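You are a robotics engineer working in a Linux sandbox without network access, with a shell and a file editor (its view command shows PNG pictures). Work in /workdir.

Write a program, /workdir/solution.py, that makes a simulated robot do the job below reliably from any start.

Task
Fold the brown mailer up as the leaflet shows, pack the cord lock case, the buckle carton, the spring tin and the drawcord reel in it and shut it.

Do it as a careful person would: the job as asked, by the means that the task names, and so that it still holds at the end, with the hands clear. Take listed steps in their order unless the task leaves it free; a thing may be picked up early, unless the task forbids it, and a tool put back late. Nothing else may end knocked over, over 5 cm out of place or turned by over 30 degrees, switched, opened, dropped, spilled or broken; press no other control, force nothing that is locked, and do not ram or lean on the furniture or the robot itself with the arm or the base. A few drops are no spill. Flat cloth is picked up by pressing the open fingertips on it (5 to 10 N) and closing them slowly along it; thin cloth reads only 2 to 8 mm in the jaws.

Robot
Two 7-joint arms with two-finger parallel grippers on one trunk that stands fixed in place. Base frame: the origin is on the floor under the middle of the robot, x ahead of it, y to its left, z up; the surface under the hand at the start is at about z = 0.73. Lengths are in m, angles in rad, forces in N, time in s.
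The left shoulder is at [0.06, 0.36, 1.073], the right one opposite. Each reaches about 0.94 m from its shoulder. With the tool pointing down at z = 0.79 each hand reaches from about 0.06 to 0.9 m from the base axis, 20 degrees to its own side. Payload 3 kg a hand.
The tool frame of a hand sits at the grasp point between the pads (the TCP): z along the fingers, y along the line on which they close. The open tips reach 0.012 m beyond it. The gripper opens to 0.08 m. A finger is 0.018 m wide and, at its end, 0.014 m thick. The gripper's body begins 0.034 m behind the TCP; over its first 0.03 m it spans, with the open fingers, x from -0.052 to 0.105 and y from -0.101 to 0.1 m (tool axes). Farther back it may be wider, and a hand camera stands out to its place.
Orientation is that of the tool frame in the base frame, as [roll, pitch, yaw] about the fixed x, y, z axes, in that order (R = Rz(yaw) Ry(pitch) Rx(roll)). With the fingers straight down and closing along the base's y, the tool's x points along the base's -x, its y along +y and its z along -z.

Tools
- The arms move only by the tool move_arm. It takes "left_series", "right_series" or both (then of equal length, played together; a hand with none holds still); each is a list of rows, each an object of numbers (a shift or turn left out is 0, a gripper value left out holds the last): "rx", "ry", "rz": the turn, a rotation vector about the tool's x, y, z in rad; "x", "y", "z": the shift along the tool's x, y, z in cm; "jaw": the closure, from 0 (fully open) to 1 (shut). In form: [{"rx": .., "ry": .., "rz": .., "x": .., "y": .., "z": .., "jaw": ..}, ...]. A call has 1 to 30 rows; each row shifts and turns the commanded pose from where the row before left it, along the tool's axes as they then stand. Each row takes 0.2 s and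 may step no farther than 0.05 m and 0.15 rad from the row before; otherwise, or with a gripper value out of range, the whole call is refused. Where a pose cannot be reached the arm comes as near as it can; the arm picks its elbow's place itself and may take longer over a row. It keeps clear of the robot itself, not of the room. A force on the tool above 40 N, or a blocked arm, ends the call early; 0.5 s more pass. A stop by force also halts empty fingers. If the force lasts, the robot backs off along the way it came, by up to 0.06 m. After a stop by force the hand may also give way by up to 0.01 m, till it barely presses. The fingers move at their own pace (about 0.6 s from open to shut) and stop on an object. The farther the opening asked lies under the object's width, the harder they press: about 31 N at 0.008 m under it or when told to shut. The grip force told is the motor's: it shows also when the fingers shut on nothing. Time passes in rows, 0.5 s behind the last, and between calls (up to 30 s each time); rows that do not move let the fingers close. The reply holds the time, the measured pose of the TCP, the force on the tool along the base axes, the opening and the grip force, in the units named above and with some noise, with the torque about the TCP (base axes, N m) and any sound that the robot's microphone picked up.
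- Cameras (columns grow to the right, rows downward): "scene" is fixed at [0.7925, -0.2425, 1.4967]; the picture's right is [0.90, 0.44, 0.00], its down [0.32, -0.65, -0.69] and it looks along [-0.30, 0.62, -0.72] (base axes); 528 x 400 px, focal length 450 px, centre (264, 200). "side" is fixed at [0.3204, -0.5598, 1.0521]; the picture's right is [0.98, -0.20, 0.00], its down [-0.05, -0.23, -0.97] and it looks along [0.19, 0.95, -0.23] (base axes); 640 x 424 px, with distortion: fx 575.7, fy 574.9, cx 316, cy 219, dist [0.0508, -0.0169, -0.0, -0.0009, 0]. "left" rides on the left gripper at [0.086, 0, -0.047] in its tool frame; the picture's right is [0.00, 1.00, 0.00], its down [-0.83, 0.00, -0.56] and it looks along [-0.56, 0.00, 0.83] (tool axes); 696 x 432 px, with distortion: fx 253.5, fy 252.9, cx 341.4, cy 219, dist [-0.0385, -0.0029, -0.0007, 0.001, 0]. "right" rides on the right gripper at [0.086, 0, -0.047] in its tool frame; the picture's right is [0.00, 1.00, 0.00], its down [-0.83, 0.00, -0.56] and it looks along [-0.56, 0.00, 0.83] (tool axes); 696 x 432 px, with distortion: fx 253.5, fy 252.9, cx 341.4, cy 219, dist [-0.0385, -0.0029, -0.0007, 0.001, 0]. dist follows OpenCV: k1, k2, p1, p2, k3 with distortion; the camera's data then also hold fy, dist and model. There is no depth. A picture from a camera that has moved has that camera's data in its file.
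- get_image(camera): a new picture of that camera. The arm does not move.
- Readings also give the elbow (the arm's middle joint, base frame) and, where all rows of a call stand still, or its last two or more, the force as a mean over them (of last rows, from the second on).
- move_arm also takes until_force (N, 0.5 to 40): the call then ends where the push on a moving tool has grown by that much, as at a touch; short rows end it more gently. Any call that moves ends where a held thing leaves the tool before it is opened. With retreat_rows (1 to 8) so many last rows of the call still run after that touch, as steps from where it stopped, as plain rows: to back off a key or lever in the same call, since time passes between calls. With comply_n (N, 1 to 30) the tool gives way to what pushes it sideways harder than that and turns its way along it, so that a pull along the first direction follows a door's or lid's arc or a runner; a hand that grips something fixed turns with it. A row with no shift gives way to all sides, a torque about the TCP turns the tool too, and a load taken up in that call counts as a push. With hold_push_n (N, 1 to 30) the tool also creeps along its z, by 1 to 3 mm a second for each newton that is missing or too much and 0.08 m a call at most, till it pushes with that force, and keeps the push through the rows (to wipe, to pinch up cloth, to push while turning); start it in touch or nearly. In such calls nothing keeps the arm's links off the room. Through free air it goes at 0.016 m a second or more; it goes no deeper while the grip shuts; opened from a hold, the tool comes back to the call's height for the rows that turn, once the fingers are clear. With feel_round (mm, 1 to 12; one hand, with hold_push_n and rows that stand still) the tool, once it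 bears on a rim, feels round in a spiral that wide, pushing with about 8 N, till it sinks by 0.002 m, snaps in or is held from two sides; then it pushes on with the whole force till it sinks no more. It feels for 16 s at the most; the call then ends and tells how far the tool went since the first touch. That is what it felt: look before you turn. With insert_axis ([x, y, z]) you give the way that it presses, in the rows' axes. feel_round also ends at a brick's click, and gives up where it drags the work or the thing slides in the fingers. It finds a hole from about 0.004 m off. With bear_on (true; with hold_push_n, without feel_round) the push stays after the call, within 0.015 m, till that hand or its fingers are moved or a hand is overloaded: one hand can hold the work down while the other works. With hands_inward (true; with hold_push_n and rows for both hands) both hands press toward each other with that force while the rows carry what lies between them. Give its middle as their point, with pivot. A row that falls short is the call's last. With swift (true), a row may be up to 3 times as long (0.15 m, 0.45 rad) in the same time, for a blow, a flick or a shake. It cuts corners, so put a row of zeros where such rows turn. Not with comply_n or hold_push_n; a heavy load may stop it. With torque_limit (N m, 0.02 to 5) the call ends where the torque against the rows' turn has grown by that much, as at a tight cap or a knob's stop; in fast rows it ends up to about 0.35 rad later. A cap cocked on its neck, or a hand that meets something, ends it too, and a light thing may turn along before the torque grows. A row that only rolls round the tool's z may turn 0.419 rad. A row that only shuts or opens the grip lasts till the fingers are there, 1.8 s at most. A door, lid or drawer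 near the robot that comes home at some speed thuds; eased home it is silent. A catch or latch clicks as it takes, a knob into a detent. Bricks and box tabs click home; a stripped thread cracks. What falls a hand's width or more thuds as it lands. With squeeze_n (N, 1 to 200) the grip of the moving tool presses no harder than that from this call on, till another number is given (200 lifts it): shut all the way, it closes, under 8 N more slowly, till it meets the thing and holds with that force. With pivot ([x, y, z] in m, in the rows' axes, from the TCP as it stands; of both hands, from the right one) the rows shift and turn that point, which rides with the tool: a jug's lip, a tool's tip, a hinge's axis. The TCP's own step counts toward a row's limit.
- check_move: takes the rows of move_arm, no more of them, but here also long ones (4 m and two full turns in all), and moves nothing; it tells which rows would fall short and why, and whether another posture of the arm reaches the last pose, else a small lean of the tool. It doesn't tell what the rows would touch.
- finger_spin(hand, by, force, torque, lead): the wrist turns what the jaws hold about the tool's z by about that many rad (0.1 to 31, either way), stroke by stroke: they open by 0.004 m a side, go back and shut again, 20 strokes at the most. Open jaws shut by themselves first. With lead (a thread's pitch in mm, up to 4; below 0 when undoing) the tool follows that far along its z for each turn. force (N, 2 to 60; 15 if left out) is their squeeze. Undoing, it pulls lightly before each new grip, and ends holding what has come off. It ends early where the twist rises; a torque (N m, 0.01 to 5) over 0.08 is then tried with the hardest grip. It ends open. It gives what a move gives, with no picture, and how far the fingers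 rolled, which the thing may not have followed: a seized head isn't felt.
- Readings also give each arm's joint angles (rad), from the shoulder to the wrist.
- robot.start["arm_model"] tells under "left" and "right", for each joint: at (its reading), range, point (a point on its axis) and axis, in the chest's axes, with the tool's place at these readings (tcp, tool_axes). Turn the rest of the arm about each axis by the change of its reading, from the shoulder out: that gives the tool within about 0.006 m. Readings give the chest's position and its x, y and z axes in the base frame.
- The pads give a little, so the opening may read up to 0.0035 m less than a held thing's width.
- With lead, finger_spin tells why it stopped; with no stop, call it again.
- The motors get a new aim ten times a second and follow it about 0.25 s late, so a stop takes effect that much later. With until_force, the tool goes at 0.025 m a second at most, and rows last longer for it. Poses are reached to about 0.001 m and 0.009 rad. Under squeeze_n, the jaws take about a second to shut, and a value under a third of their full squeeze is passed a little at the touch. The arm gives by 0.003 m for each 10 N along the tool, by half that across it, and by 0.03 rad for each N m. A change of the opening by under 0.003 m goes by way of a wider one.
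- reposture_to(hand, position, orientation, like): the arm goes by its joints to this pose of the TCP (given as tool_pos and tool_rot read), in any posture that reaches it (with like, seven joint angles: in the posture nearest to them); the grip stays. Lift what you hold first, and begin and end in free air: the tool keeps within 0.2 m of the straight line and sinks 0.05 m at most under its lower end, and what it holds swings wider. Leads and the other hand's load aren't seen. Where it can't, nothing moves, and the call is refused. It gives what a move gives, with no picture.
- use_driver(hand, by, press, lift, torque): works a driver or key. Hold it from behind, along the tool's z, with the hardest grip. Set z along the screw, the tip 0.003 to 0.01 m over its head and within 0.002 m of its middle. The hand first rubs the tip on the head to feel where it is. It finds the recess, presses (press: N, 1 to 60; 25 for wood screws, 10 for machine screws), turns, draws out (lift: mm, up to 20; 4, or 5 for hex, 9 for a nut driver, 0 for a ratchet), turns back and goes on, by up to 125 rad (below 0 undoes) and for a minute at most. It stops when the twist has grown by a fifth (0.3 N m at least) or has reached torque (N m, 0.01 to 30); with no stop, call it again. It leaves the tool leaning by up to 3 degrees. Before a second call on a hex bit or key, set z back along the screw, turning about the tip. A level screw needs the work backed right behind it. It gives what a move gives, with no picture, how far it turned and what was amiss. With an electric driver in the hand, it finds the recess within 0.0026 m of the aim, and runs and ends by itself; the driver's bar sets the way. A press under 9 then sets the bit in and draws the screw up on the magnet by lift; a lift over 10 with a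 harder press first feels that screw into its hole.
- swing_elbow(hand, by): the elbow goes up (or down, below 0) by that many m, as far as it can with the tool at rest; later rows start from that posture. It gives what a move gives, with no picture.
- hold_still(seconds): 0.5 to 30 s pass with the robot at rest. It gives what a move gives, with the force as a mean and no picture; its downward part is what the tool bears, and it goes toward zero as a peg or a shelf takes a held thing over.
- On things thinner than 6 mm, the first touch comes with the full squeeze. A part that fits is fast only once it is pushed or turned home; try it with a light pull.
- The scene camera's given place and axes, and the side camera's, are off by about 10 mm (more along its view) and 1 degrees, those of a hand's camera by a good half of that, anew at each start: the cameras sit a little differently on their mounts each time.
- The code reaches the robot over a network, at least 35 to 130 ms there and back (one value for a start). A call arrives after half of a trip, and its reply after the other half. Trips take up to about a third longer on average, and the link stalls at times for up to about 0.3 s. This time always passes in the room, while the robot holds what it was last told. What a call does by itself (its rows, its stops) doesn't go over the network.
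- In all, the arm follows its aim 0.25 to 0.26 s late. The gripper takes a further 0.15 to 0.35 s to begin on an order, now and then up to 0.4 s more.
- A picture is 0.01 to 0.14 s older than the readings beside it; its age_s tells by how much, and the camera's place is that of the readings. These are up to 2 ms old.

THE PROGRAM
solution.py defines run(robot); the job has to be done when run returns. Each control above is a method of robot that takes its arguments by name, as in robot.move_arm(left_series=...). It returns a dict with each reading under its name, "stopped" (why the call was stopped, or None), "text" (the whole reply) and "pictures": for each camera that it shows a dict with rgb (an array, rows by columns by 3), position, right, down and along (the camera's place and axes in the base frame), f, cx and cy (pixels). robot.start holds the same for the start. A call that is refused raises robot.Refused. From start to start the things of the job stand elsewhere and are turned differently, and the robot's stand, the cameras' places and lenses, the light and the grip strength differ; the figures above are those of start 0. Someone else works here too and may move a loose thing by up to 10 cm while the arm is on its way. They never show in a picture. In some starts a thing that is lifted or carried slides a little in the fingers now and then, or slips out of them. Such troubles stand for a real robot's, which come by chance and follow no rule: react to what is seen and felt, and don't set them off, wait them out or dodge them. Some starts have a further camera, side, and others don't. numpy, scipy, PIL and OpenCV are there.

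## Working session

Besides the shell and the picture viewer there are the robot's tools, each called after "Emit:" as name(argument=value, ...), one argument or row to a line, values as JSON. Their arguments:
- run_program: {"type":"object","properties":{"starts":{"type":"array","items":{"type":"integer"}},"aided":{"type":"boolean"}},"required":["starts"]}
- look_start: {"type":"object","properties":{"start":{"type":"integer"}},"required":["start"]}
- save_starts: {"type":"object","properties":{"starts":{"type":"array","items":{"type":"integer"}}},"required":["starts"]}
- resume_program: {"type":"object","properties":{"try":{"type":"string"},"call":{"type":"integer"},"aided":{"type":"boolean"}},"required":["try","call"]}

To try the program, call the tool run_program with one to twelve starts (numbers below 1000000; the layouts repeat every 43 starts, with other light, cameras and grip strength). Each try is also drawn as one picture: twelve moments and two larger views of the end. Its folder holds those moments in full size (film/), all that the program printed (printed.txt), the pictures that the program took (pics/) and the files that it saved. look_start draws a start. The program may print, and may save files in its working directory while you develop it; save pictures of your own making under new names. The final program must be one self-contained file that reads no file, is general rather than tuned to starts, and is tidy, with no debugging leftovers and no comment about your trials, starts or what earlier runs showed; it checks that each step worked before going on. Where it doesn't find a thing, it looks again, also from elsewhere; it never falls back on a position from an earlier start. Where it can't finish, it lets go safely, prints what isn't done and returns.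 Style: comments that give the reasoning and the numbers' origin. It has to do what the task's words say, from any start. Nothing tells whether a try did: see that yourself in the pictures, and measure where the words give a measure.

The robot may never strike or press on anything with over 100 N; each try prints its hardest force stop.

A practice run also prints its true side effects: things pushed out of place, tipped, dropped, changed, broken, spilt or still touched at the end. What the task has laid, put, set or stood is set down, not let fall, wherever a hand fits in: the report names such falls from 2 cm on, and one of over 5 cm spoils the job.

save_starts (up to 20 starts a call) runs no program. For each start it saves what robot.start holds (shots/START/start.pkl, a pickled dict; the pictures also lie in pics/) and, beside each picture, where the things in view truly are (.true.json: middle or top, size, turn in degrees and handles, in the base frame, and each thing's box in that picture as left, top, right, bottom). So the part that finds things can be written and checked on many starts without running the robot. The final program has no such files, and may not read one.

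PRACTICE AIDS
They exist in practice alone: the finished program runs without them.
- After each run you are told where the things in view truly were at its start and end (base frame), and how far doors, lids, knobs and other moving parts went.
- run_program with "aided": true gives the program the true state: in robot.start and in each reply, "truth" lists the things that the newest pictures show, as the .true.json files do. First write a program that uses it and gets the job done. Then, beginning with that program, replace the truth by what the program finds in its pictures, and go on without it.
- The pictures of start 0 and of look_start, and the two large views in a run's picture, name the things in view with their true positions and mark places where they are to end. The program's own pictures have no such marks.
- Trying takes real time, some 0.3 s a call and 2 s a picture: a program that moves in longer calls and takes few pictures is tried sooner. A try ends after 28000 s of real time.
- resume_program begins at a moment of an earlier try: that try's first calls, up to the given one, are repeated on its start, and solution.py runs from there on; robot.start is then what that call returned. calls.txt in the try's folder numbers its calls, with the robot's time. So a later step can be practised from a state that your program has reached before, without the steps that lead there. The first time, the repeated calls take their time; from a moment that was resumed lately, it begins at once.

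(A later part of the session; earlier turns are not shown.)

```bash
cd /workdir; cat src/g_fold.py
```

```text
# ---------------------------------------------------------------- raising the front and back walls
# A crease springs back: bent to an angle, it comes to rest at about 0.6 of what that angle has over 14 degrees.
# So whatever has to stay up by itself is bent well beyond its place. Waypoints are in the mailer's frame.

def turned_round(way):
    """The same waypoints with the camera on the other side of the fingers."""
    return [(w[0], w[1] @ np.diag([-1.0, -1.0, 1.0]), *w[2:]) for w in way]


def variants():
    """The ways of doing a thing from either side, with the camera either way round."""
    return [lambda way, side=side, turn=turn: turn(on_side(side, way)) for side in (1, -1) for turn in (list, turned_round)]


# The corners of the shut fingertips' end, in the tool frame.
TIP_CORNERS = np.array([(x, y, TIP) for x in (-9, 9) for y in (-13.5, 13.5)])


def wedge(turn, roll, tilt, y, z):
    """The shut fingertips before the front wall, with their foremost corner at y and their lowest at z."""
    R = rot(X, tilt) @ rot(Y, roll) @ rot(Z, turn) @ down(-Y)
    corners = TIP_CORNERS @ R.T
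    return vec(35, y - corners[:, 1].max(), z - corners[:, 2].min()), R, 0


def under_front(angle, reach):
    """The leaning fingertips' foremost corner on the front wall's outside, at this reach from its crease."""
    return wedge(0, 0, 25, -55.5 - reach * cos(angle) - HALF_CARD * sin(angle), reach * sin(angle) - 7.6)


WRIGGLE = [wedge(*w) for w in ((-8, 5, 3, -109.5, 0), (-8, 11, 5, -109, 0), (0, 11, 6, -109, 0), (8, 11, 7, -108.5, 0),
                               (8, 8, 15, -107.5, 0), (8, 4, 24, -105, 0), (4, 0, 25, -102, 3))]


def lift_edge(bot, hand, variant):
    """The fingertips are too blunt to slip under card that lies flat. So one is pressed against the edge (at
    y = -113) and carries it up by friction as the hand rolls; the hand then swivels the other in below it."""
    bot.go(hand, variant([wedge(-8, 0, 2, -121, 4)]), step=8)
    bot.go(hand, variant([wedge(-8, 0, 2, -120, 0)] * 2 + [wedge(-8, 0, 2, -109.5, 0)]), step=2, again=0)
    # Where the edge is as seen, it holds the hand back by 3 mm; the rest is what the look was off by.
    off = 0
    while off < 6 and bot.short(hand)[1] + 3 > 1.2:
        bot.shift(hand, 2 * Y, step=2, again=0)
        off += 2
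    off += bot.short(hand)[1] + 3
    bot.go(hand, variant([moved(w, y=off) for w in WRIGGLE]), step=1.5, turn=0.035, again=0)
    # The edge may stay caught on the fingertips' corner. So it is only lifted till it will rest 30 mm high.
    bot.go(hand, variant([under_front(a, np.interp(a, [20, 35, 65], [49, 48, 52])) for a in range(20, 66, 5)]), step=6)
    bot.go(hand, variant([under_front(*p) for p in ((45, 52), (25, 54), (18, 70))]), step=12)


def raise_front(bot):
    """One hand holds the blank down; the other works its fingertips under the front wall and pushes it over."""
    rest = bot.state.get('front', 0)
    if rest > 44:
        return
    push = [under_front(14, 68)] + [under_front(a, 42) for a in range(22, 108, 5)]
    work = [wedge(-8, 0, 2, -124, 20), *WRIGGLE, push[8], push[-1], under_front(30, 85)]
    # The holding fingertips touch at z = 18, behind the rising wall. Out of line with the push, they let the blank swivel.
    holds = [(abs(x - 35) / 14, [(vec(x, y, z), lean(away, tilt) @ down(camera * away), 78) for z in (50, 23, 14)])
             for x, y, away in ((35, 40, Y), (35, 72, X), (35, 72, -X), (0, 40, Y), (75, 72, X), (-5, 72, -X), (-40, 72, -X), (-75, 72, -X))
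             for tilt, camera in ((25, 1), (25, -1), (38, -1))]
    options = []
    for worker in OTHER:
        bot.set_frame(worker, bot.state)
        options += [(*bot.plan(worker, variant(work)), worker, variant) for variant in variants()]
    least, best = UNREACHABLE, None
    for q, cost, worker, variant in sorted(options, key=lambda option: option[1]):
        for swivel, hold in holds:
            if cost + swivel < least:
                swept = bot.arm[worker].balls(q)
                total = cost + swivel + bot.plan(OTHER[worker], variant(hold), None, swept)[1]
                if total < least:
                    least, best = total, (worker, variant, variant(hold), swept)
    if not best:
        raise Trouble('the front wall is out of reach')
    worker, variant, hold, swept = best
    holder = OTHER[worker]
    bot.approach(holder, hold, swept)
    bot.holding[holder] = 'base'
    bot.go(holder, hold[1:2], step=15)
    bot.go(holder, hold[2:], step=4)
    bot.press(holder, 28)
    # Leaning, it has pushed the blank along; drawn back a little, it is ready to take the other hand's push.
    bot.shift(holder, -1.5 * Y)
    bot.approach(worker, variant(work))
    bot.expect({'front': max(rest, 20)})
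    if rest < 22:
        lift_edge(bot, worker, variant)
    bot.go(worker, variant(push), step=7)
    bot.wait(3)
    bot.go(worker, variant(push[:1:-3] + work[-1:]), step=15)
    bot.rise(worker)
    bot.check(worker, {'front': (55, 44, 80)})
    bot.park(worker)
    bot.release(holder)
    bot.rise(holder)


def front_grip(angle, lift=0, opening=None, up=50, x=63, tilt=25):
    """The jaws on the front wall, which stands at this angle; the hand leans outward along the wall."""
    Q = rot(X, 90 - angle)
    return vec(x, -55.5, HALF_CARD + lift) + Q @ Z * up, Q @ lean(X, tilt) @ down(X), opening


def rocked(state, way):
    """Waypoints on the front wall, where the lid's weight has rocked the base up about the back crease."""
    Q, hinge = rot(X, -state.get('base', 0)), vec(0, 55.5, HALF_CARD)
    return [(hinge + Q @ (p - hinge), Q @ R, opening) for p, R, opening in way]


def pinch(bot, hand, way, kind, leave_room=None):
    """Comes in along the way's first two waypoints and shuts the jaws on the card."""
    bot.approach(hand, way, leave_room)
    bot.holding[hand] = kind
    bot.go(hand, way[1:2], step=15)
    bot.grip(hand, 0)
    still_pinched(bot, hand)


def still_pinched(bot, hand):
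    if not 1.5 < bot.width(hand) < 8:
        raise Trouble(f'the {hand} hand has no hold of the {bot.holding[hand]}')


def carry_places(start, goal, step=20):
    """The places that the blank passes, turning about its middle (y = 80), which goes straight."""
    def middle(place):
        return vec(place['x'] - 80 * sin(place['yaw']), place['y'] + 80 * cos(place['yaw']))

    turn = wrap(goal['yaw'] - start['yaw'])
    places = []
    for share in np.linspace(0, 1, 2 + int(max(distance(start, goal), 4 * abs(turn)) / step)):
        (x, y), yaw = middle(start) + share * (middle(goal) - middle(start)), start['yaw'] + share * turn
        places.append({'x': x + 80 * sin(yaw), 'y': y - 80 * cos(yaw), 'yaw': yaw})
    return places


def bring(bot, goal):
    """Carries the mailer to the goal by its front wall, in two goes where one arm cannot turn it so far."""
    def way_of(hand, variant, tilt, places):
        angle = max(64, bot.state['front'])
        # Lifted by 45 mm it clears what lies about; the tuck's end trails on the table.
        grips = variant([front_grip(a, lift, w, up, 58, tilt) for a, lift, w, up in
                         ((angle, 0, 44, 95), (angle, 0, 44, 49), (max(angle, 70), 45, 0, 49), (max(angle, 70), 0, 0, 49))])
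        way = rocked(bot.state, grips[:2])
        for place, grip in [(place, grips[2]) for place in places] + [(places[-1], grips[3])]:
            R = rot(Z, place['yaw'])
            way.append(bot.to_frame(hand, (vec(place['x'], place['y'], TABLE) + R @ grip[0], R @ grip[1])))
        return way

    for _ in range(3):
        if near(bot.state, goal, bot.leeway, 0.3 * bot.leeway):
            return
        for hand in OTHER:
            bot.release(hand)
            bot.set_frame(hand, bot.state)
        whole = carry_places(bot.state, goal, 60)
        options = []
        for penalty, places in ((0, whole), (8, whole[:len(whole) // 2 + 1])):
            options += [(bot.plan(hand, way_of(hand, variant, tilt, places))[1] + penalty, hand, variant, tilt, places)
                        for hand in OTHER for variant in variants() for tilt in (0, 25)]
            cost, *best = min(options, key=lambda option: option[0])
            if cost < 8:
                break
        hand, places = best[0], best[-1]
        pinch(bot, hand, way_of(*best), 'front wall')
        way = way_of(*best)
        bot.go(hand, way[2:-1], step=20, turn=0.1)
        bot.go(hand, way[-1:], step=12)
        bot.expect(places[-1])
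        bot.release(hand)
        bot.rise(hand)
        bot.look([hand], {'front': 15})
    if not near(bot.state, goal, 20, 6):
        raise Trouble('the mailer is not at the place of work')


def tip_up_base(bot):
    """The back wall has no free edge to get under. So the lid is held down and the base is swung up about the
    back crease by the front wall; laid down again, it leaves the lid standing off the table."""
    def grip(angle, opening=None, up=48):
        return front_grip(angle, 0, opening, up, 55, 0)

    def tipped(angle):
        # The front wall leans back meanwhile, so that the hand can stay nearly upright.
        return moved(grip(angle + np.interp(angle, [0, 25, 65], [72, 50, 30])), y=111 * (1 - cos(angle)), z=111 * sin(angle))

    if bot.state.get('back', 0) > 12 and bot.state['front'] > 60:
        return
    bring(bot, bot.first_place)
    angle = max(64, bot.state['front'])
    hold = [(vec(*p), lean(-X, 25) @ down(-X), 70) for p in
            ((-64, 165, 40), (-64, 165, 22), (-64, 165, 12), (-64, 165, 32), (-194, 165, 82), (-194, 125, 182))]
    work = rocked(bot.state, [grip(angle, 44, 95), grip(angle)]) + [tipped(25), tipped(50), tipped(65), grip(125)]
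    bot.set_frame('right', bot.state)
    bot.approach('left', hold, bot.sweep('right', work))
    bot.holding['left'] = 'lid'
    bot.go('left', hold[1:2])
    bot.go('left', hold[2:3] * 2, step=4)
    pinch(bot, 'right', work, 'front wall')
    bot.expect({'base': 14, 'back': 14, 'lid': 5})
    bot.go('right', [tipped(a) for a in [*range(0, 65, 5), *range(65, 29, -5)]], step=12)
    bot.go('left', hold[3:])
    del bot.holding['left']
    bot.go('right', [tipped(a) for a in range(25, -1, -5)], step=12)
    still_pinched(bot, 'right')
    bot.go('right', [grip(a) for a in [*range(79, 126, 7), 125]])
    bot.wait(4)
    bot.go('right', [grip(a) for a in range(121, 71, -7)])
    bot.release('right')
    bot.rise('right')
    bot.check('right', {'front': (70, 60, 85), 'back': (18, 10, 40), 'base': (16, -5, 40)})


def raise_back(bot):
    """The left hand's fingers get under the tuck's end and push lid and back wall over; the right holds a flap down."""
    def push(angle, reach, tilt, up=0):
        """The fingers' side, `up` mm from their end, at this reach from the back crease."""
        point = vec(np.interp(angle, [70, 110], [40, -45]), 55.5 + reach * cos(angle), reach * sin(angle))
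        return touching(point, lean(Y, tilt) @ down(-Y), (9, 0, TIP - up), 0)

    def under_tuck(angle):
        # The tuck's end (217 mm out) is let slide down the fingers: friction then helps to lift it and cannot jam it.
        return push(angle, 217, np.interp(angle, [20, 60], [15, 33]), np.interp(angle - rest, [0, 8, 40], [30, 22, 15]))

    if bot.state['back'] > 65:
        return
    bring(bot, bot.first_place)
    # The holding hand stands clear of the wing's sweep, and upright, so that its camera passes over low things.
    hold = [(vec(188, 0, z), down(X), 80) for z in (55, 19, 12)]
    bot.approach('right', hold)
    bot.holding['right'] = 'flap'
    bot.go('right', hold[1:2], step=12)
    bot.go('right', hold[2:], step=4)
    bot.press('right', 22)
    bot.expect({'base': 0})
    rest = bot.state['back'] + 0.73 * bot.state.get('lid', 0)
    under = [moved(under_tuck(rest), y=20, z=40), moved(under_tuck(rest), y=10)] + [under_tuck(a) for a in np.arange(rest + 8, 62, 8)]
    # Pushed there, the lid's crease bears 0.7 of the back crease's load and bends by 10 degrees without giving. Nearer
    # in it would bear less, but on the way the fingertips catch in the tuck's crease (166 mm out) and buckle the lid.
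    over = [push(a, np.interp(a, [70, 80], [195, 188]), np.interp(a, [120, 140], [35, 25])) for a in (*range(70, 131, 10), 139)]
    bot.approach('left', under + over)
    bot.go('left', under[1:] + over[:-1], step=20)
    bot.go('left', over[-1:], step=8)
    bot.wait(12)
    bot.expect({'back': 74})
    bot.go('left', over[::-1] + [push(55, 215, 20)], step=30)
    bot.rise('left')
    bot.release('right')
    bot.rise('right')
    bot.check('right', {'back': (76, 65, 90), 'lid': (4, -8, 14)})


# ---------------------------------------------------------------- ears and side walls
# Waypoints are written for the right side and mirrored for the left.

def lid_grip(hand, angle, lift=0, opening=None, out=0, bend=0):
    """The jaws on the lid's upper corner, the back wall standing at this angle."""
    Q, way_in = rot(X, angle + bend), unit([-1, -1, 0])
    crease = vec(0, 55.5, HALF_CARD + lift) + rot(X, angle) @ Y * 58
    return on_side(SIDE[hand], [(crease + Q @ (vec(74, 99.5, 0) - out * way_in), Q @ axes(way_in, -Z), opening)])[0]


def hold_lid(bot, hand):
    """Takes the lid's corner, where the hand is out of the other's way, slides the mailer to the place of work
    and presses it down."""
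    if bot.holding.get(hand) == 'lid':
        return
    if not near(bot.state, bot.place, 200, 15):
        bring(bot, bot.place)
    angle, bend = bot.state['back'], bot.state.get('lid', 0)
    bot.set_frame(hand, bot.state)
    way = [lid_grip(hand, angle, 0, 60, 70, bend), lid_grip(hand, angle, bend=bend)]
    shift = rot(Z, -bot.state['yaw']) @ vec(bot.place['x'] - bot.state['x'], bot.place['y'] - bot.state['y'], 0)
    pinch(bot, hand, way + [moved(lid_grip(hand, *p), *shift) for p in ((92, 0), (70, 85))], 'lid')
    if not near(bot.state, bot.place, 0.75 * bot.leeway, 0.2 * bot.leeway):
        bot.release(OTHER[hand])
        bot.set_frame(hand, bot.place)
        bot.go(hand, [lid_grip(hand, angle, 2, bend=bend)], step=15, turn=0.05)
        bot.expect(bot.place)
    bot.go(hand, [lid_grip(hand, angle, -4, bend=bend)], step=2)
    bot.go(hand, [lid_grip(hand, 82, -4)], step=6)
    bot.expect({'back': 82, 'lid': 0})


def back_ear_start(angle):
    """The rear finger's pad behind the back ear; the open jaws then reach round it."""
    out = rot(Z, -0.6 * max(angle, 0)) @ X
    opening = np.interp(angle, [10, 50], [44, 26])
    point = vec(90, 59, 32) + rot(Z, -angle) @ vec(35, HALF_CARD, 0)
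    return touching(point, lean(out, 22) @ down(out), (-9, -opening / 2, TIP), opening)


def back_ear_push(angle):
    """The inner finger of the open hand against the back ear, 38 mm from its crease."""
    along, normal = rot(Z, -angle) @ X, rot(Z, -angle) @ Y
    # The middle of the fingertip keeps this far from the card's middle.
    away = HALF_CARD + 7.5 * abs(normal[0]) + 9 * abs(normal[1])
    # While the outer finger is far out, it keeps above the things that stand beside the work (40 mm high).
< truncated lines 303-426 >
...flap_ramp(a, np.interp(a, [14, 35, 48], [12, 25, 35])) for a in np.linspace(angle, 60, 5)]
    return [moved(ramp[0], 25, 0, 40), moved(ramp[0], 25)] + ramp + [flap_peg(135, 91, 35, 30, -25)]


def wall_angles(hand, *angles):
    return dict(zip((f'{hand} outer wall', f'{hand} wall top', f'{hand} inner wall'), angles))


def is_curled(bot, hand):
    """Whether the flap has been rolled before and has sprung back."""
    return wrap(bot.state.get(f'{hand} wall top', 0) + bot.state.get(f'{hand} inner wall', 0) - 90) > -20


def push_curled(bot, hand, y):
    """The outer finger pushes a curled flap upright; the inner one then comes over its end and presses it down."""
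    def grips(*places):
        return on_side(SIDE[hand], [corner_grip(x, y, z, opening, 0, tilt) for x, z, opening, tilt in places])

    # The hand tips outward meanwhile, or the inner finger would meet the flap's end and unroll it.
    upright = grips((156, 90, 80, 0), (156, 30, 80, 0), (128, 40, 80, 10), (110, 47, 80, 24), (97, 50, 80, 35))
    over = grips(*[(96, 50, 56, 35)] * 4, (96, 49, 54, 18), (97, 46, 50, 0), (97, 35, 50, 0))
    bot.approach(hand, upright + over)
    bot.go(hand, upright[1:], step=10)
    bot.go(hand, over, step=5, turn=0.06)


def set_front(bot, hand, angle, tilt):
    """Pinches the front wall, if it is not held yet, and presses it down at this angle."""
    if bot.holding.get(hand) != 'front wall':
        way = [front_grip(bot.state['front'], 0, opening, up, 68, tilt) for opening, up in ((50, 100), (None, 50))]
        pinch(bot, hand, on_side(SIDE[hand], way), 'front wall')
    bot.go(hand, on_side(SIDE[hand], [front_grip(angle, -3.5, x=68, tilt=tilt)] * 2), step=2)
    bot.expect({'front': min(angle, 89)})


def seat_wall(bot, hand, y):
    """Closes the jaws on the doubled wall and presses its top down with the palm till both tabs click home."""
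    def both_pads(z, opening, x=90):
        return straddle(x - opening / 2, z, opening, y)

    def go(way, **options):
        bot.go(hand, on_side(SIDE[hand], way), **options)

    bot.clicks = 0
    go([straddle(*p, y) for p in ((52, 33, 45), (57, 28, 40), (62, 24, 35), (67, 22, 30), (72, 22, 24), (78, 22, 18))], step=4)
    go([both_pads(20, 14, 88)] * 2, step=6)
    # The wall is three cards thick, 9.4 mm, or up to 20 while its tabs stand on the base. A hard grip would pry its top up.
    bot.holding[hand] = 'side wall'
    bot.grip(hand, 0, squeeze=10)
    if bot.width(hand) > 26:
        raise Trouble(f'the {hand} inner wall is jammed')
    if bot.width(hand) < 6:
        bot.expect(wall_angles(hand, 18, 30, 0))
        raise Trouble(f'the {hand} flap has slipped past the finger')
    if bot.holding[OTHER[hand]] == 'lid':
        # The front ear props the wall's top up unless the front wall is upright. The back ear is now
        # clamped in the doubled wall, so the other hand is free to change over.
        bot.expect({**wall_angles(hand, 90, 85, 95), 'front': 83, 'back': 87, 'lid': 3})
        try:
            set_front(bot, OTHER[hand], 90, 27)
        except (Trouble, bot.robot.Refused):
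            bot.release(OTHER[hand])
            set_front(bot, OTHER[hand], 90, 21)
    # The tabs slip into their slots only while the wall is held loosely.
    for light in (9, 7, 4):
        bot.grip(hand, light)
        go([both_pads(12, light)], step=3)
        go([both_pads(9, light)] * 2, step=3)
        go([both_pads(9, 14)] * 3)
        go([straddle(70, 9, 30, y)] * 2 + [straddle(70, 25, 30, y)])
        if bot.clicks >= 2:
            break
        go([both_pads(20, 14, 88)] * 2, step=6)
        bot.grip(hand, 0)
    bot.park(OTHER[hand])
    bot.release(hand)
    bot.rise(hand)
    # Where clicks were missed, the look has to tell.
    if bot.clicks < 2:
        bot.check(hand, wall_angles(hand, (90, 80, 100), (86, 60, 120), (94, 60, 130)))
    bot.settle({**wall_angles(hand, 90, 88, 92), f'{hand} front ear': 90, f'{hand} back ear': 90})
    bot.look([hand])


def roll_wall(bot, hand, fold, y):
    """Lets fold() put the flap over the ears, then seats it. Let go of too soon, a flap springs back curled."""
    try:
        if is_curled(bot, hand):
            push_curled(bot, hand, y)
        else:
            fold(bot)
        seat_wall(bot, hand, y)
    except Trouble:
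        if is_curled(bot, hand):
            bot.expect({**wall_angles(hand, 42, 52, 62), **({'front': 68, 'back': 70} if hand == 'right' else {})})
        raise


def unroll_right_flap(bot):
    """Strokes the curled flap flat on the table, between the ears; its creases keep a third of their bend."""
    # The hand turns as soon as it is beyond the wing, so that its body passes over the ears.
    way = [(vec(x, -5, z + TIP), rot(Z, turn) @ down(-Y), 0) for x, z, turn in
           ((50, 110, 0), (50, 52, 0), (120, 52, 0), (145, 38, 45), (175, 22, 90), (194, 7, 90), (196, 1, 90))]
    bot.approach('right', way)
    bot.go('right', way[1:], step=10, turn=0.12)
    bot.wait(4)
    bot.expect(wall_angles('right', 14, 18, 16))
    bot.go('right', [moved(way[-1], 25, 0, 30)], step=15)
    bot.rise('right')


def fold_right_flap(bot):
    """The ears fit under the wall's top only if the front and back walls stand upright. The left hand sets the
    back wall so; the right catches the front wall with its outer finger while the inner one folds the flap over."""
    up = flap_upright(bot, 'right') + [flap_peg(*p) for p in ((128, 93, 35, 60, -25), (120, 94, 32, 90, -28),
                                                              (107, 95, 26, 110, -30), (95, 96, 18, 125, -34))]
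    catch = [corner_grip(120, -78, 76, 56, 55, 20, 4)] + [
        corner_grip(*p, 66, 70, 23, 12) for p in ((110, -90, 68), (100, -92, 58), (92, -90, 49), (92, -74, 49), (92, -54.5, 49))]
    fold = [corner_grip(*p) for p in ((93, -54, 48, 64, 60, 18, 12), (94, -53.5, 47, 60, 50, 11, 12), (95, -52.5, 43, 56, 43, 4, 8))]
    square = [corner_grip(*p) for p in ((97, -53, 42, 54, 25), (98, -50, 42, 52, 10), (98, -40, 40, 50, 0), (97, -22, 35, 50, 0))]
    bot.approach('right', up + catch + fold + square)
    bot.go('right', up[1:] + catch[:2], step=11)
    bot.go('left', [lid_grip('left', 92, -6, bend=-1)], step=8)
    bot.go('right', catch[2:], step=8)
    bot.expect(wall_angles('right', 90, 90, 30))
    bot.go('right', fold, step=5, turn=0.08)
    bot.go('right', square, step=6, turn=0.1)


def fold_left_flap(bot):
    """The outer finger pushes the flap over, the inner one draws its end down inside."""
    up = flap_upright(bot, 'left') + [flap_peg(*p) for p in ((128, 93, 35, 60, -20), (120, 94, 32, 90, -12),
                                                             (107, 95, 26, 90, -12), (95, 96, 18, 90, -12))]
    over = [straddle(*p) for p in ((90, 98, 50), (72, 88, 50), (60, 76, 50), (50, 63, 55))]
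    inside = [straddle(*p) for p in ((48, 50, 55), (47, 44, 50), (47, 35, 50))]
    bot.approach('left', on_side(-1, up + over + inside))
    # Till the flap is up, the front wall is drawn outward: upright, its ear would dig into the flap and jam it.
    set_front(bot, 'right', 84, 25)
    bot.go('left', on_side(-1, up[1:]), step=12)
    set_front(bot, 'right', 90, 25)
    bot.expect(wall_angles('left', 90, 90, 30))
    bot.go('left', on_side(-1, over), step=8)
    bot.go('left', on_side(-1, inside), step=5)


def roll_right(bot):
    if 'right inner wall' not in bot.settled:
        hold_lid(bot, 'left')
        if is_curled(bot, 'right'):
            unroll_right_flap(bot)
        roll_wall(bot, 'right', fold_right_flap, -22)


def roll_left(bot):
    """The right wall now keeps the back wall up."""
    if 'left inner wall' not in bot.settled:
        bot.release('left')
        bring(bot, bot.place)
        set_front(bot, 'right', 90, 25)
        roll_wall(bot, 'left', fold_left_flap, -12)
    bot.settle({'front': 89, 'base': 0})


# ---------------------------------------------------------------- shutting the lid

def sideways(tilt=75):
    return lean(X, tilt) @ down(-X)


def hold_ledge(bot, hand):
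    """Lays both fingers on a side wall's top (61 mm high) and presses with about 20 N. They spread as wide as
    that side's wing allows, so that the mailer cannot swivel."""
    y, opening = (-1, 76) if f'{hand} wing' in bot.settled else (-17, 50)

    def ledge(z):
        return touching(vec(91, y, 61 + z), sideways(79), (-9, 0, TIP), opening)

    if bot.holding.get(hand) == 'ledge':
        return
    way = on_side(SIDE[hand], [moved(ledge(30), 50), ledge(12), ledge(0), ledge(-8)])
    bot.approach(hand, way)
    bot.holding[hand] = 'ledge'
    bot.go(hand, way[1:3], step=25)
    bot.go(hand, way[3:] * 2, step=3)


def bend_tuck(bot):
    """The left hand pinches the tuck and turns it about its crease, while the lid gives way backward."""
    def grip(lid, tuck, out=0, opening=None):
        R, Q = lean(X, 55) @ down(-X), rot(X, lid + tuck)
        return vec(0, 55.5, 59.5) + rot(X, lid) @ Z * 107.6 + Q @ (vec(62, 0, 35) - out * R[:, 2]), Q @ R, opening

    if bot.state.get('tuck', 0) > 30:
        return
    bring(bot, bot.place)
    hold_ledge(bot, 'right')
    start = bot.state['back'] + bot.state['lid'] - 90, bot.state.get('tuck', 0)
    bent, rest = (-12, 100), (-1, 50)
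    pinch(bot, 'left', on_side(-1, [grip(*start, 50, 50), grip(*start), grip(*bent), grip(*rest, 60)]), 'tuck')
    bot.go('left', on_side(-1, [grip(*angles) for angles in
                                [*np.linspace(start, bent, 12), *[bent] * 4, *np.linspace(bent, rest, 7)]]))
    bot.grip('left', 24)
    bot.go('left', on_side(-1, [grip(*rest, 60)]))
    del bot.holding['left']
    bot.rise('left')
    bot.expect({'lid': 4})
    bot.check('left', {'tuck': (46, 30, 70)})


def bend_wing(bot, hand):
    """A finger pushes the wing round from behind; the jaws then squeeze it flat on the lid, so that it rests at 93."""
    def push(angle):
        opening, reach = np.interp(angle, [30, 70, 90, 135], [10, 40, 40, 28]), np.interp(angle, [60, 90, 135], [40, 27, 32])
        # The front finger pushes first, with its outer face; from 90 degrees on it pulls with its pad.
        spot = (9, -opening / 2 - np.interp(angle, [70, 90], [13.5, 0]), TIP)
        return touching(vec(82, 55.5, 120) + rot(Z, -angle) @ vec(reach, HALF_CARD, 0), sideways(), spot, opening)

    def go(way, **options):
        bot.go(hand, on_side(SIDE[hand], way), **options)

    if bot.state.get(f'{hand} wing', 0) > 84:
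        return
    bring(bot, bot.place)
    hold_ledge(bot, OTHER[hand])
    behind = moved(push(-12), y=22)
    bot.approach(hand, on_side(SIDE[hand], [moved(behind, 40), behind, push(50), push(135)]))
    go([behind])
    go([push(a) for a in range(0, 91, 10)], step=8)
    go([push(a) for a in range(99, 136, 9)], step=6)
    (x, _, z), R, _ = moved(push(135), -3)
    go([(vec(x, 51, z), R, 18), (vec(x, 53, z), R, 10)])
    go([(vec(x, 54, z), R, 3)] * 6)
    go([(vec(x, 45, z), R, 50)] * 3 + [(vec(x + 90, 45, z), R, 50)])
    bot.rise(hand)
    bot.check(hand, {f'{hand} wing': (95, 84, 180)})
    bot.settle({f'{hand} wing': 95})


def lid_slope(bot):
    return 180 - bot.state['back'] - bot.state['lid']


def on_tuck(x, slope, tuck, face):
    """The point 30 mm from the tuck's crease, on its outer (1) or inner (-1) face."""
    return vec(x, 55.5, 59.5) + rot(X, -slope) @ (-107.6 * Y + rot(X, tuck) @ vec(0, -30, face * HALF_CARD))


def lift_lid(bot):
    """Pushes the lid up again by the tuck's inside."""
    under = [touching(on_tuck(68, slope, bot.state['tuck'], -1), sideways(), (9, 13.5, TIP), 0)
             for slope in np.linspace(lid_slope(bot), 92, 9)]
    way = [moved(under[0], 40, 0, -8), moved(under[0], z=-8), *under[1:], moved(under[-1], 45)]
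    bot.approach('right', way)
    bot.go('right', way[1:], step=12)
    bot.rise('right')
    bot.check('right', {'lid': (25, -10, 42), 'tuck': (40, 10, 75)})


def tip_lid(bot):
    """Pushes the lid down from behind, so that it rests leaning forward."""
    def on_lid(slope):
        point = vec(68, 55.5, 59.5) + rot(X, -slope) @ vec(0, -90, HALF_CARD)
        return touching(point, sideways(), (-9, -13.5, TIP), 0)

    bot.approach('right', [moved(on_lid(98), 60), on_lid(98), on_lid(30)])
    bot.go('right', [on_lid(98)])
    bot.go('right', [on_lid(a) for a in range(90, 29, -5)], step=10)
    bot.go('right', [on_lid(a) for a in range(40, 71, 10)] + [moved(on_lid(70), 40, 0, 30)])
    bot.expect({'lid': 27})


def over_lid(y, z):
    """The upright, open hand, given by its rear pad."""
    return touching(vec(0, y, z), down(X), (0, -25, TIP), 50)


def tuck_in(bot):
    """The open jaws stand like a roof over the lid's front edge: the front finger bends the tuck in, then the
    rear one presses the lid down till the tuck is behind the front wall."""
    def roof(slope, tuck, tilt, opening):
        # The back wall gives way by 3 mm.
        return touching(on_tuck(0, slope, tuck, 1) + 3 * Y, lean(-Y, tilt) @ down(X), (0, opening / 2, TIP), opening)

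    # The rear finger keeps well off the lid at first: it would catch in the tuck's crease.
    low = max(lid_slope(bot) - 12, 35)
    bend = [roof(*r) for r in np.linspace((lid_slope(bot), bot.state['tuck'], 0, 60), (low, 110, 0, 56), 7)]
    # Opened by 42 mm and tipped by 45 degrees less the lid's slope, the jaws have both fingertips on the card.
    # Bent to 112 degrees, the tuck's end passes 12 mm behind the front wall.
    lower = [roof(slope, 112, 45 - slope, 42) for slope in np.linspace(low, 20, 7)]
    bot.approach('right', [moved(bend[0], z=30)] + bend + lower)
    bot.go('right', bend + lower, step=4, turn=0.06)
    # The creases alone push back with 3 N at the most.
    if bot.force('right')[2] > 10:
        bot.expect({'lid': 35, 'tuck': 55})
        raise Trouble('the tuck has landed on the front wall')
    # The rear finger keeps the lid down while the front one rises clear of the front wall.
    _, y, z = lower[-1][0] + lower[-1][1] @ vec(0, -21, TIP)
    bot.go('right', [over_lid(y, z - 3), over_lid(y - 5, 68)], step=4, turn=0.06)


def shut_lid(bot):
    """The left hand holds the mailer down while the right one shuts it."""
    if bot.state['lid'] < 18:
        bring(bot, bot.place)
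    hold_ledge(bot, 'left')
    bot.release('right')
    # After a miss the lid rests so low that the tuck, as it is bent in, would meet the front wall's outside.
    if 20 < lid_slope(bot) < 48:
        lift_lid(bot)
    if bot.state['lid'] < 18:
        tip_lid(bot)
    if lid_slope(bot) > 20:
        tuck_in(bot)
    else:
        bot.approach('right', [over_lid(-30, 110), over_lid(-30, 60)])
    bot.go('right', [over_lid(-30, 59.5)] * 2, step=4)
    bot.wait(2)
    bot.rise('right')
    bot.release('left')
    bot.rise('left')
    bot.expect({'lid': 180 - bot.state['back'], 'tuck': 90})
    bot.look_from_both_sides()
    if abs(lid_slope(bot)) > 10:
        raise Trouble('the lid has not stayed shut')
```

```bash
cd /workdir; sed -n 295,430p src/g_fold.py
```

```text
def back_ear_push(angle):
    """The inner finger of the open hand against the back ear, 38 mm from its crease."""
    along, normal = rot(Z, -angle) @ X, rot(Z, -angle) @ Y
    # The middle of the fingertip keeps this far from the card's middle.
    away = HALF_CARD + 7.5 * abs(normal[0]) + 9 * abs(normal[1])
    # While the outer finger is far out, it keeps above the things that stand beside the work (40 mm high).
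    crease = vec(90, 59, np.interp(angle, [48, 88], [48, 30]))
    return touching(crease + 38 * along + away * normal, lean(-Y, 15) @ down(-Y), (0, 47.5, TIP), 80)


def fold_back_ear(bot, hand):
    """Bends the ear to 145 degrees, so that it rests at 73. The wing above it leaves no room for a pinch."""
    start, push = back_ear_start, back_ear_push
    parts = [([moved(start(-12), 45, 0, 30), moved(start(-12), 24, 0, 9), start(-12)], 45),
             ([start(a) for a in range(0, 81, 10)], 10),
             ([start(a) for a in (60, 40, 20)] + [moved(start(20), 40, -10, 10), moved(start(20), 60, -20, 60),
                                                  moved(push(28), 35, -10, 32), moved(push(28), 30)], 45),
             ([push(a) for a in range(28, 149, 10)], 10),
             ([push(a) for a in range(138, 57, -20)] + [moved(push(58), 20, 0, 4), moved(push(58), 20, -10, 35)], 45)]
    bot.approach(hand, on_side(SIDE[hand], [w for way, _ in parts for w in way[::2]]))
    for way, step in parts:
        bot.go(hand, on_side(SIDE[hand], way), step=step)


def fold_front_ear(bot, hand):
    """Pinches the ear and turns it about its crease. A push would tip the front wall in and dig the ear into the flap."""
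    def grip(angle, opening=None):
        turn = rot(X, 6) @ rot(Z, angle)  # the front wall is kept at 84 degrees, so that the ear rises as it turns
        return vec(90, -55.5, HALF_CARD) + turn @ vec(35, 0, 36), turn @ down(X), opening

    def way(turn):
        rest = bot.state.get(f'{hand} front ear', 0)
        astride = moved(grip(rest, 40), y=4 - 38 * cos(bot.state['front']))
        return turn(on_side(SIDE[hand], [moved(astride, z=55), astride]
                            + [grip(a) for a in [*np.arange(rest, 142, 8), 142, 142, *range(134, 77, -8)]]
                            + [grip(76, 24)] * 3 + [moved(grip(76), z=55)]))

    bot.set_frame(hand, bot.state)
    turn = min((list, turned_round), key=lambda turn: bot.plan(hand, way(turn)[::3], bot.balls(OTHER[hand]))[1])
    pinch(bot, hand, way(turn), 'front ear')
    bot.go(hand, way(turn)[2:])
    del bot.holding[hand]


def fold_ears(bot, hand):
    for ear, fold in ((f'{hand} back ear', fold_back_ear), (f'{hand} front ear', fold_front_ear)):
        if ear not in bot.settled:
            fold(bot, hand)
            bot.rise(hand)
            bot.check(hand, {ear: (73, 55, 180)})
            bot.settle({ear: 73})


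def flap_ramp(angle, tilt, y=-28):
    """The side of the shut fingers, 22 mm from their end, under the tip of the side flap (122 mm long)."""
    tip = vec(93.4, y, HALF_CARD) + rot(Y, -angle) @ vec(122, 0, -HALF_CARD)
    return touching(tip, lean(X, tilt) @ down(X), (-9, 0, TIP - 22), 0)


def flap_peg(x, z, tilt, turn, y):
    """The shut fingertips with their innermost corner at x and z."""
    R = lean(X, tilt) @ down(rot(Z, -turn) @ X)
    corner = min(TIP_CORNERS @ R.T, key=lambda corner: corner[0])
    return vec(x - corner[0], y, z - corner[2]), R, 0


def raise_flap(bot, hand):
    """The other hand lifts the mailer by 85 mm; this one gets under the side flap, which rises on it as the
    mailer comes down again, and pushes it upright."""
    def holder_at(lift):
        # Aloft, the back wall is let lean back, or the base would hang down.
        return lid_grip(holder, np.interp(lift, [0, 40], [78, 70]), lift)

    holder, side = OTHER[hand], SIDE[hand]
    lifts = vec(85, 80, 73, 65, 55, 45, 35, 25, 15, 7, 0, -3.5)
    heights = np.maximum(0, 0.92 * lifts)
    ramp = [moved(flap_ramp(np.degrees(np.arcsin((heights[0] - z) / 122)), 29, -15), 3, 0, z) for z in heights]
    under = [moved(ramp[0], 28, 0, 40), moved(ramp[0], 28), ramp[0]]
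    up = [flap_ramp(a, 35) for a in (44, 50, 56)] + [flap_peg(95 + 98 * cos(a), HALF_CARD + 98 * sin(a), 35, 0, -28)
                                                    for a in range(64, 95, 6)]
    bot.approach(hand, on_side(side, [moved(under[0], z=30)] + under + ramp[::3] + up[::2]))
    bot.go(holder, [holder_at(z) for z in (3, 20, 85)], step=20, turn=0.1)
    try:
        bot.go(hand, on_side(side, under), step=18)
        bot.together({holder: [holder_at(z) for z in lifts], hand: on_side(side, ramp)}, step=12)
    except Trouble:
        # What is held aloft is set down before it is let go of.
        bot.go(holder, [holder_at(0)], step=12, again=0)
        raise
    bot.go(hand, on_side(side, up), step=12)
    bot.wait(2)
    bot.go(hand, on_side(side, up[::-2] + [moved(up[0], 30)]), step=30)
    bot.rise(hand)
    bot.check(hand, {f'{hand} outer wall': (46, 30, 70)})
    still_pinched(bot, holder)


def prepare_side(bot, hand):
    """Folds in the ears of this hand's side, and leaves the side flap resting half raised."""
    holder = OTHER[hand]
    if bot.state.get(f'{hand} outer wall', 0) > 28:
        return
    hold_lid(bot, holder)
    fold_ears(bot, hand)
    raise_flap(bot, hand)
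    # If the lid has slid in the jaws, it is taken anew for the next step.
    if np.abs(bot.to_frame(holder, (vec(bot.state['x'], bot.state['y'], TABLE), np.eye(3)))[0]).max() > 5:
        bot.release(holder)


# ---------------------------------------------------------------- rolling the side walls in

def straddle(pad, z, opening, y=-12):
    """The jaws across the side wall, the inner pad at x = pad and the fingertips at z."""
    return vec(pad + opening / 2, y, z + TIP), down(-Y), opening


def corner_grip(x, y, z, opening, turn, tilt=0, roll=0):
    """The jaws aslant across the front corner, given by the outer finger's pad."""
    out, along = rot(Z, -turn) @ X, rot(Z, -turn) @ Y
    return touching(vec(x, y, z), lean(out, tilt) @ lean(-along, roll) @ down(-along), (0, -opening / 2, TIP), opening)


def flap_upright(bot, hand):
    """Waypoints from beside the resting flap till it stands nearly upright, with the hand turning meanwhile."""
    # The ears press the flap down as their walls are set upright. At 14 degrees the fingertips graze the table.
    angle = bot.state[f'{hand} outer wall']
    angle = 14 if angle < 36 else min(angle - 13, 50)
    # While the hand is low it leans little, so that its camera passes over what stands beside the work.
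    ramp = [flap_ramp(a, np.interp(a, [14, 35, 48], [12, 25, 35])) for a in np.linspace(angle, 60, 5)]
    return [moved(ramp[0], 25, 0, 40), moved(ramp[0], 25)] + ramp + [flap_peg(135, 91, 35, 30, -25)]


def wall_angles(hand, *angles):
```

```bash
cd /workdir; cat src/e_bot.py src/h_run.py
```

```text
# ---------------------------------------------------------------- hands and eyes together

ROOM = {'x': 0, 'y': 0, 'yaw': 0}  # the base frame, as a frame of work
FITS = 0.6  # a right fit has at least this share of the mailer's outline on an edge in the picture


def distance(a, b):
    return np.hypot(a['x'] - b['x'], a['y'] - b['y'])


def near(a, b, reach, turn):
    return distance(a, b) < reach and abs(wrap(a['yaw'] - b['yaw'])) < turn


def fit_mailer(shots, state, loose, doubt):
    """The state that fits the shots, and how well. The loose creases may be 5 degrees off, those in doubt more."""
    spread = {**dict.fromkeys(loose, 5), 'x': 12, 'y': 12, 'yaw': 4, **doubt}
    fit = fine_fit(shots, state, spread)
    if doubt or fit[1] < 0.8:
        # A wall that leans toward the camera looks much like one that leans away, so the state that is
        # expected stands unless another fits clearly better.
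        other = fine_fit(shots, rough_fit(shots, state, {k: v / 2 for k, v in spread.items()}, 3)[0], spread)
        if other[1] > fit[1] + 0.03 or overlap(shots, other[0]) > overlap(shots, fit[0]) + 60:
            fit = other
    if fit[1] < FITS:
        # Someone may have moved it by 100 mm.
        shifts = range(-120, 121, 30)
        starts = [{**state, 'x': state['x'] + x, 'y': state['y'] + y, 'yaw': state['yaw'] + yaw}
                  for x in shifts for y in shifts for yaw in range(-45, 46, 15)]
        for start in sorted(starts, key=lambda start: -overlap(shots, start))[:3]:
            start = rough_fit(shots, start, {'x': 16, 'y': 16, 'yaw': 8}, 3)[0]
            fit = max(fit, fine_fit(shots, rough_fit(shots, start, spread, 3)[0], spread), key=lambda fit: fit[1])
    return fit


class Bot(Hands):
    """Keeps track of the mailer, the items and what each hand holds."""

    def __init__(self, robot):
        super().__init__(robot)
        self.mount = {hand: np.zeros(6) for hand in OTHER}
        self.state, self.items, self.holding, self.packed = None, {}, {}, []
        self.settled = set()  # creases that are held in place or hidden, and so no longer looked for
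        self.first_place = self.place = None
        self.leeway = 20  # how far the mailer may lie from its place of work

    def shot(self, hand, picture=None):
        picture = picture or self.robot.get_image(camera=hand)['pictures'][hand]
        (p, R), half = self.measured(hand), self.width(hand) / 2
        fingers = [(p + R @ vec(0, side * (half + y), z), radius)
                   for side in (-1, 1) for y, z, radius in ((7, 3, 19), (10, -14, 21), (14, -30, 24))]
        centres, radii = self.balls(OTHER[hand])
        return Shot(picture, self.mount[hand], fingers + list(zip(centres[0], radii)))

    def expect(self, values):
        self.state = {**self.state, **values}
        # A swing may sink by 50 mm, and the fingertips are to pass 20 mm above the card.
        self.high = max(200, in_room(CORNERS, self.state)[:, 2].max() - TABLE + TIP + 70)

    def settle(self, angles):
        self.expect(angles)
        self.settled.update(angles)

    def loose(self):
        return [name for name in self.state if name in PANELS and name not in self.settled]

    def look(self, hands, doubt=None):
        """Finds the mailer anew with these hands' cameras; their frames of work follow it."""
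        state, share = fit_mailer([self.shot(hand) for hand in hands], self.state, self.loose(), doubt or {})
        if share < FITS:
            raise Trouble('the mailer does not look as it should')
        self.expect(state)
        for hand in hands:
            self.set_frame(hand, state)

    def check(self, hand, creases):
        """Looks whether the creases rest as they should; each comes with its usual, least and greatest angle."""
        self.expect({name: angles[0] for name, angles in creases.items()})
        self.look([hand], {name: 30 for name in creases})
        for name, (_, least, greatest) in creases.items():
            if not least < self.state[name] < greatest:
                raise Trouble(f'the {name} stands at {self.state[name]:.0f} degrees')

    def clear_for(self, hand, way):
        """Parks the other hand if it is idle and in the way."""
        other = OTHER[hand]
        if other not in self.holding and self.plan(hand, way, self.balls(other))[1] > self.plan(hand, way)[1] + 1:
            self.park(other, self.sweep(hand, way))

    def approach(self, hand, way, leave_room=None):
        """Takes the hand to the way's start, with a last look from above it."""
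        self.release(hand)
        self.set_frame(hand, self.state)
        self.clear_for(hand, way)
        self.swing(hand, way, leave_room)
        before = self.state
        self.look([hand])
        if not near(before, self.state, 20, 6):
            raise Trouble('the mailer has moved')
        self.go(hand, way[:1])

    def park(self, hand, leave_room=None):
        """Draws the hand back to its own side."""
        self.release(hand)
        self.set_frame(hand, ROOM)
        y = min(480, self.room.wall - 150) if hand == 'left' else -380
        ways = [[(vec(x, y, z), down(camera))] for x, z, camera in ((320, 380, -X), (330, 560, -X), (640, 420, -X))]
        others = self.balls(OTHER[hand])
        self.swing(hand, min(ways, key=lambda way: self.plan(hand, way, others, leave_room)[1]), leave_room)

    def release(self, hand):
        """Takes the push off a held wall, opens and backs off along the fingers."""
        if self.holding.pop(hand, None):
            p, R = self.pose(hand)
            p, opening = p + 5 * Z, min(80, max(50, self.width(hand) + 14))
            self.go(hand, [(p, R, opening)] * 4 + [backed_off((p, R))], step=25)

    def let_go(self):
        """Frees both hands, whatever they were at."""
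        for hand in OTHER:
            try:
                if self.pose(hand)[0][2] < self.high - 1:
                    self.holding[hand] = 'something'
                self.release(hand)
                self.rise(hand)
            except (Trouble, self.robot.Refused):
                self.take_aim(OTHER)

    def look_from_both_sides(self):
        for hand in OTHER:
            self.set_frame(hand, self.place)
            way = on_side(SIDE[hand], [(vec(200, -10, 310), down(X))])
            self.clear_for(hand, way)
            self.swing(hand, way)
        self.look(OTHER, dict.fromkeys(self.loose(), 30))

    # ---- the items

    def table_area(self):
        return self.room.edge, 950, self.place['y'] - 150, self.room.wall

    def spot(self, name, shots, area):
        """Notes the item's place, if any of the shots shows it."""
        found = [find_item(name, shot, self.room, self.state, area) for shot in shots]
        found = [item for item in found if item]
        if found:
            self.items[name] = max(found, key=lambda item: item['score'])
        return bool(found)

    def search(self, name):
        """Looks for the item from one place after another."""
        self.release('left')
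        self.set_frame('left', ROOM)
        x, y = self.room.edge, self.room.wall
        for place, camera in (((x + 130, y - 200), -X), ((x + 300, y - 130), Y), ((x + 300, y - 300), -Y),
                              ((x + 130, y - 450), -X)):
            way = [(vec(*place, 310), down(camera))]
            self.clear_for('left', way)
            self.swing('left', way)
            if self.spot(name, [self.shot('left')], self.table_area()):
                return
        raise Trouble(f'the {name} is nowhere to be seen')


def survey(bot):
    """Finds the blank, the room and the items, and sets the hand cameras right.

    A camera's offset on its mount turns with the hand, so views from opposite sides tell it.
    """
    shots = [bot.shot(hand) for hand in OTHER]
    blank = find_blank(shots)
    if blank is None:
        raise Trouble('no blank in sight')
    bot.room = Room(shots, blank)
    middle = vec(blank['x'] - 54 * sin(blank['yaw']), blank['y'] + 54 * cos(blank['yaw']), 0)
    middle = np.minimum(middle, vec(min(510, bot.room.foot(middle[1]) - 200), 130, 0))  # within both arms' reach
    for hand, offset, camera in (('right', vec(0, 60, 310), Y), ('right', vec(0, -90, 220), -Y),
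                                 ('right', vec(-30, -300, 310), -Y), ('left', vec(0, 90, 220), Y),
                                 ('left', vec(0, -10, 310), -Y)):
        bot.set_frame(hand, ROOM)
        bot.swing(hand, [(middle + offset, down(camera))])
        shots.append(bot.shot(hand))
    bot.swing('left', [(vec(bot.room.edge + 150, bot.room.wall - 210, 310), down(-X))])
    shots.append(bot.shot('left'))
    blank, share = find_blank(shots[2:]) or blank, 0
    for _ in range(2):
        blank, share = fine_fit(shots, blank, {'x': 50, 'y': 50, 'yaw': 20}, list(bot.mount.values()))
    if share < 0.75:
        for mount in bot.mount.values():
            mount[:] = 0
        raise Trouble('the views of the blank do not agree')
    bot.state, bot.room = blank, Room(shots, blank)
    # The mailer is worked on with its lid away from the robot, 520 mm from the wall: that leaves the left arm
    # and the items their room. The arms have most play 490 mm ahead. Lying flat it needs 335 mm to the leaflet.
    y = bot.room.wall - 520
    foot = bot.room.foot(y + vec(-130, -60, 0, 60, 130)).min()
    x = min(max(490, bot.room.edge + 135), foot - 200)
    bot.place = {'x': x, 'y': y, 'yaw': -90}
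    bot.first_place = {**bot.place, 'x': min(max(420, bot.room.edge + 35), foot - 335)}
    for name in ITEMS:
        if not bot.spot(name, [shots[0], shots[-1]], bot.table_area()):
            bot.search(name)


# ---------------------------------------------------------------- the job

STEPS = [('finding the things', survey),
         ('making room', make_room),
         ('raising the front wall', raise_front),
         ('bending the back crease', tip_up_base),
         ('raising the back wall', raise_back),
         ('folding in the left ears', lambda bot: prepare_side(bot, 'left')),
         ('folding in the right ears', lambda bot: prepare_side(bot, 'right')),
         ('rolling in the right wall', roll_right),
         ('rolling in the left wall', roll_left),
         *[(f'packing the {name}', lambda bot, name=name: pack(bot, name)) for name in PACKING],
         ('bending the tuck', bend_tuck),
         ('bending the left wing', lambda bot: bend_wing(bot, 'left')),
         ('bending the right wing', lambda bot: bend_wing(bot, 'right')),
         ('shutting the lid', shut_lid)]
ATTEMPTS = 6


def achieve(bot, name, step):
    """Tries a step till its checks pass; before each new attempt the hands let go and the mailer is found anew."""
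    bot.leeway = 20
    for attempt in range(ATTEMPTS):
        try:
            if attempt and bot.place:
                bot.look_from_both_sides()
            step(bot)
            return True
        except (Trouble, bot.robot.Refused) as trouble:
            print(f'{name}: {trouble}')
            bot.let_go()
            if isinstance(trouble, OutOfReach):
                bot.leeway = 7
    return False


def run(robot):
    bot = Bot(robot)
    for number, (name, step) in enumerate(STEPS):
        if not achieve(bot, name, step):
            print('Not done:', ', '.join(name for name, _ in STEPS[number:]))
            return
    print('The mailer is folded, packed and shut.')
```

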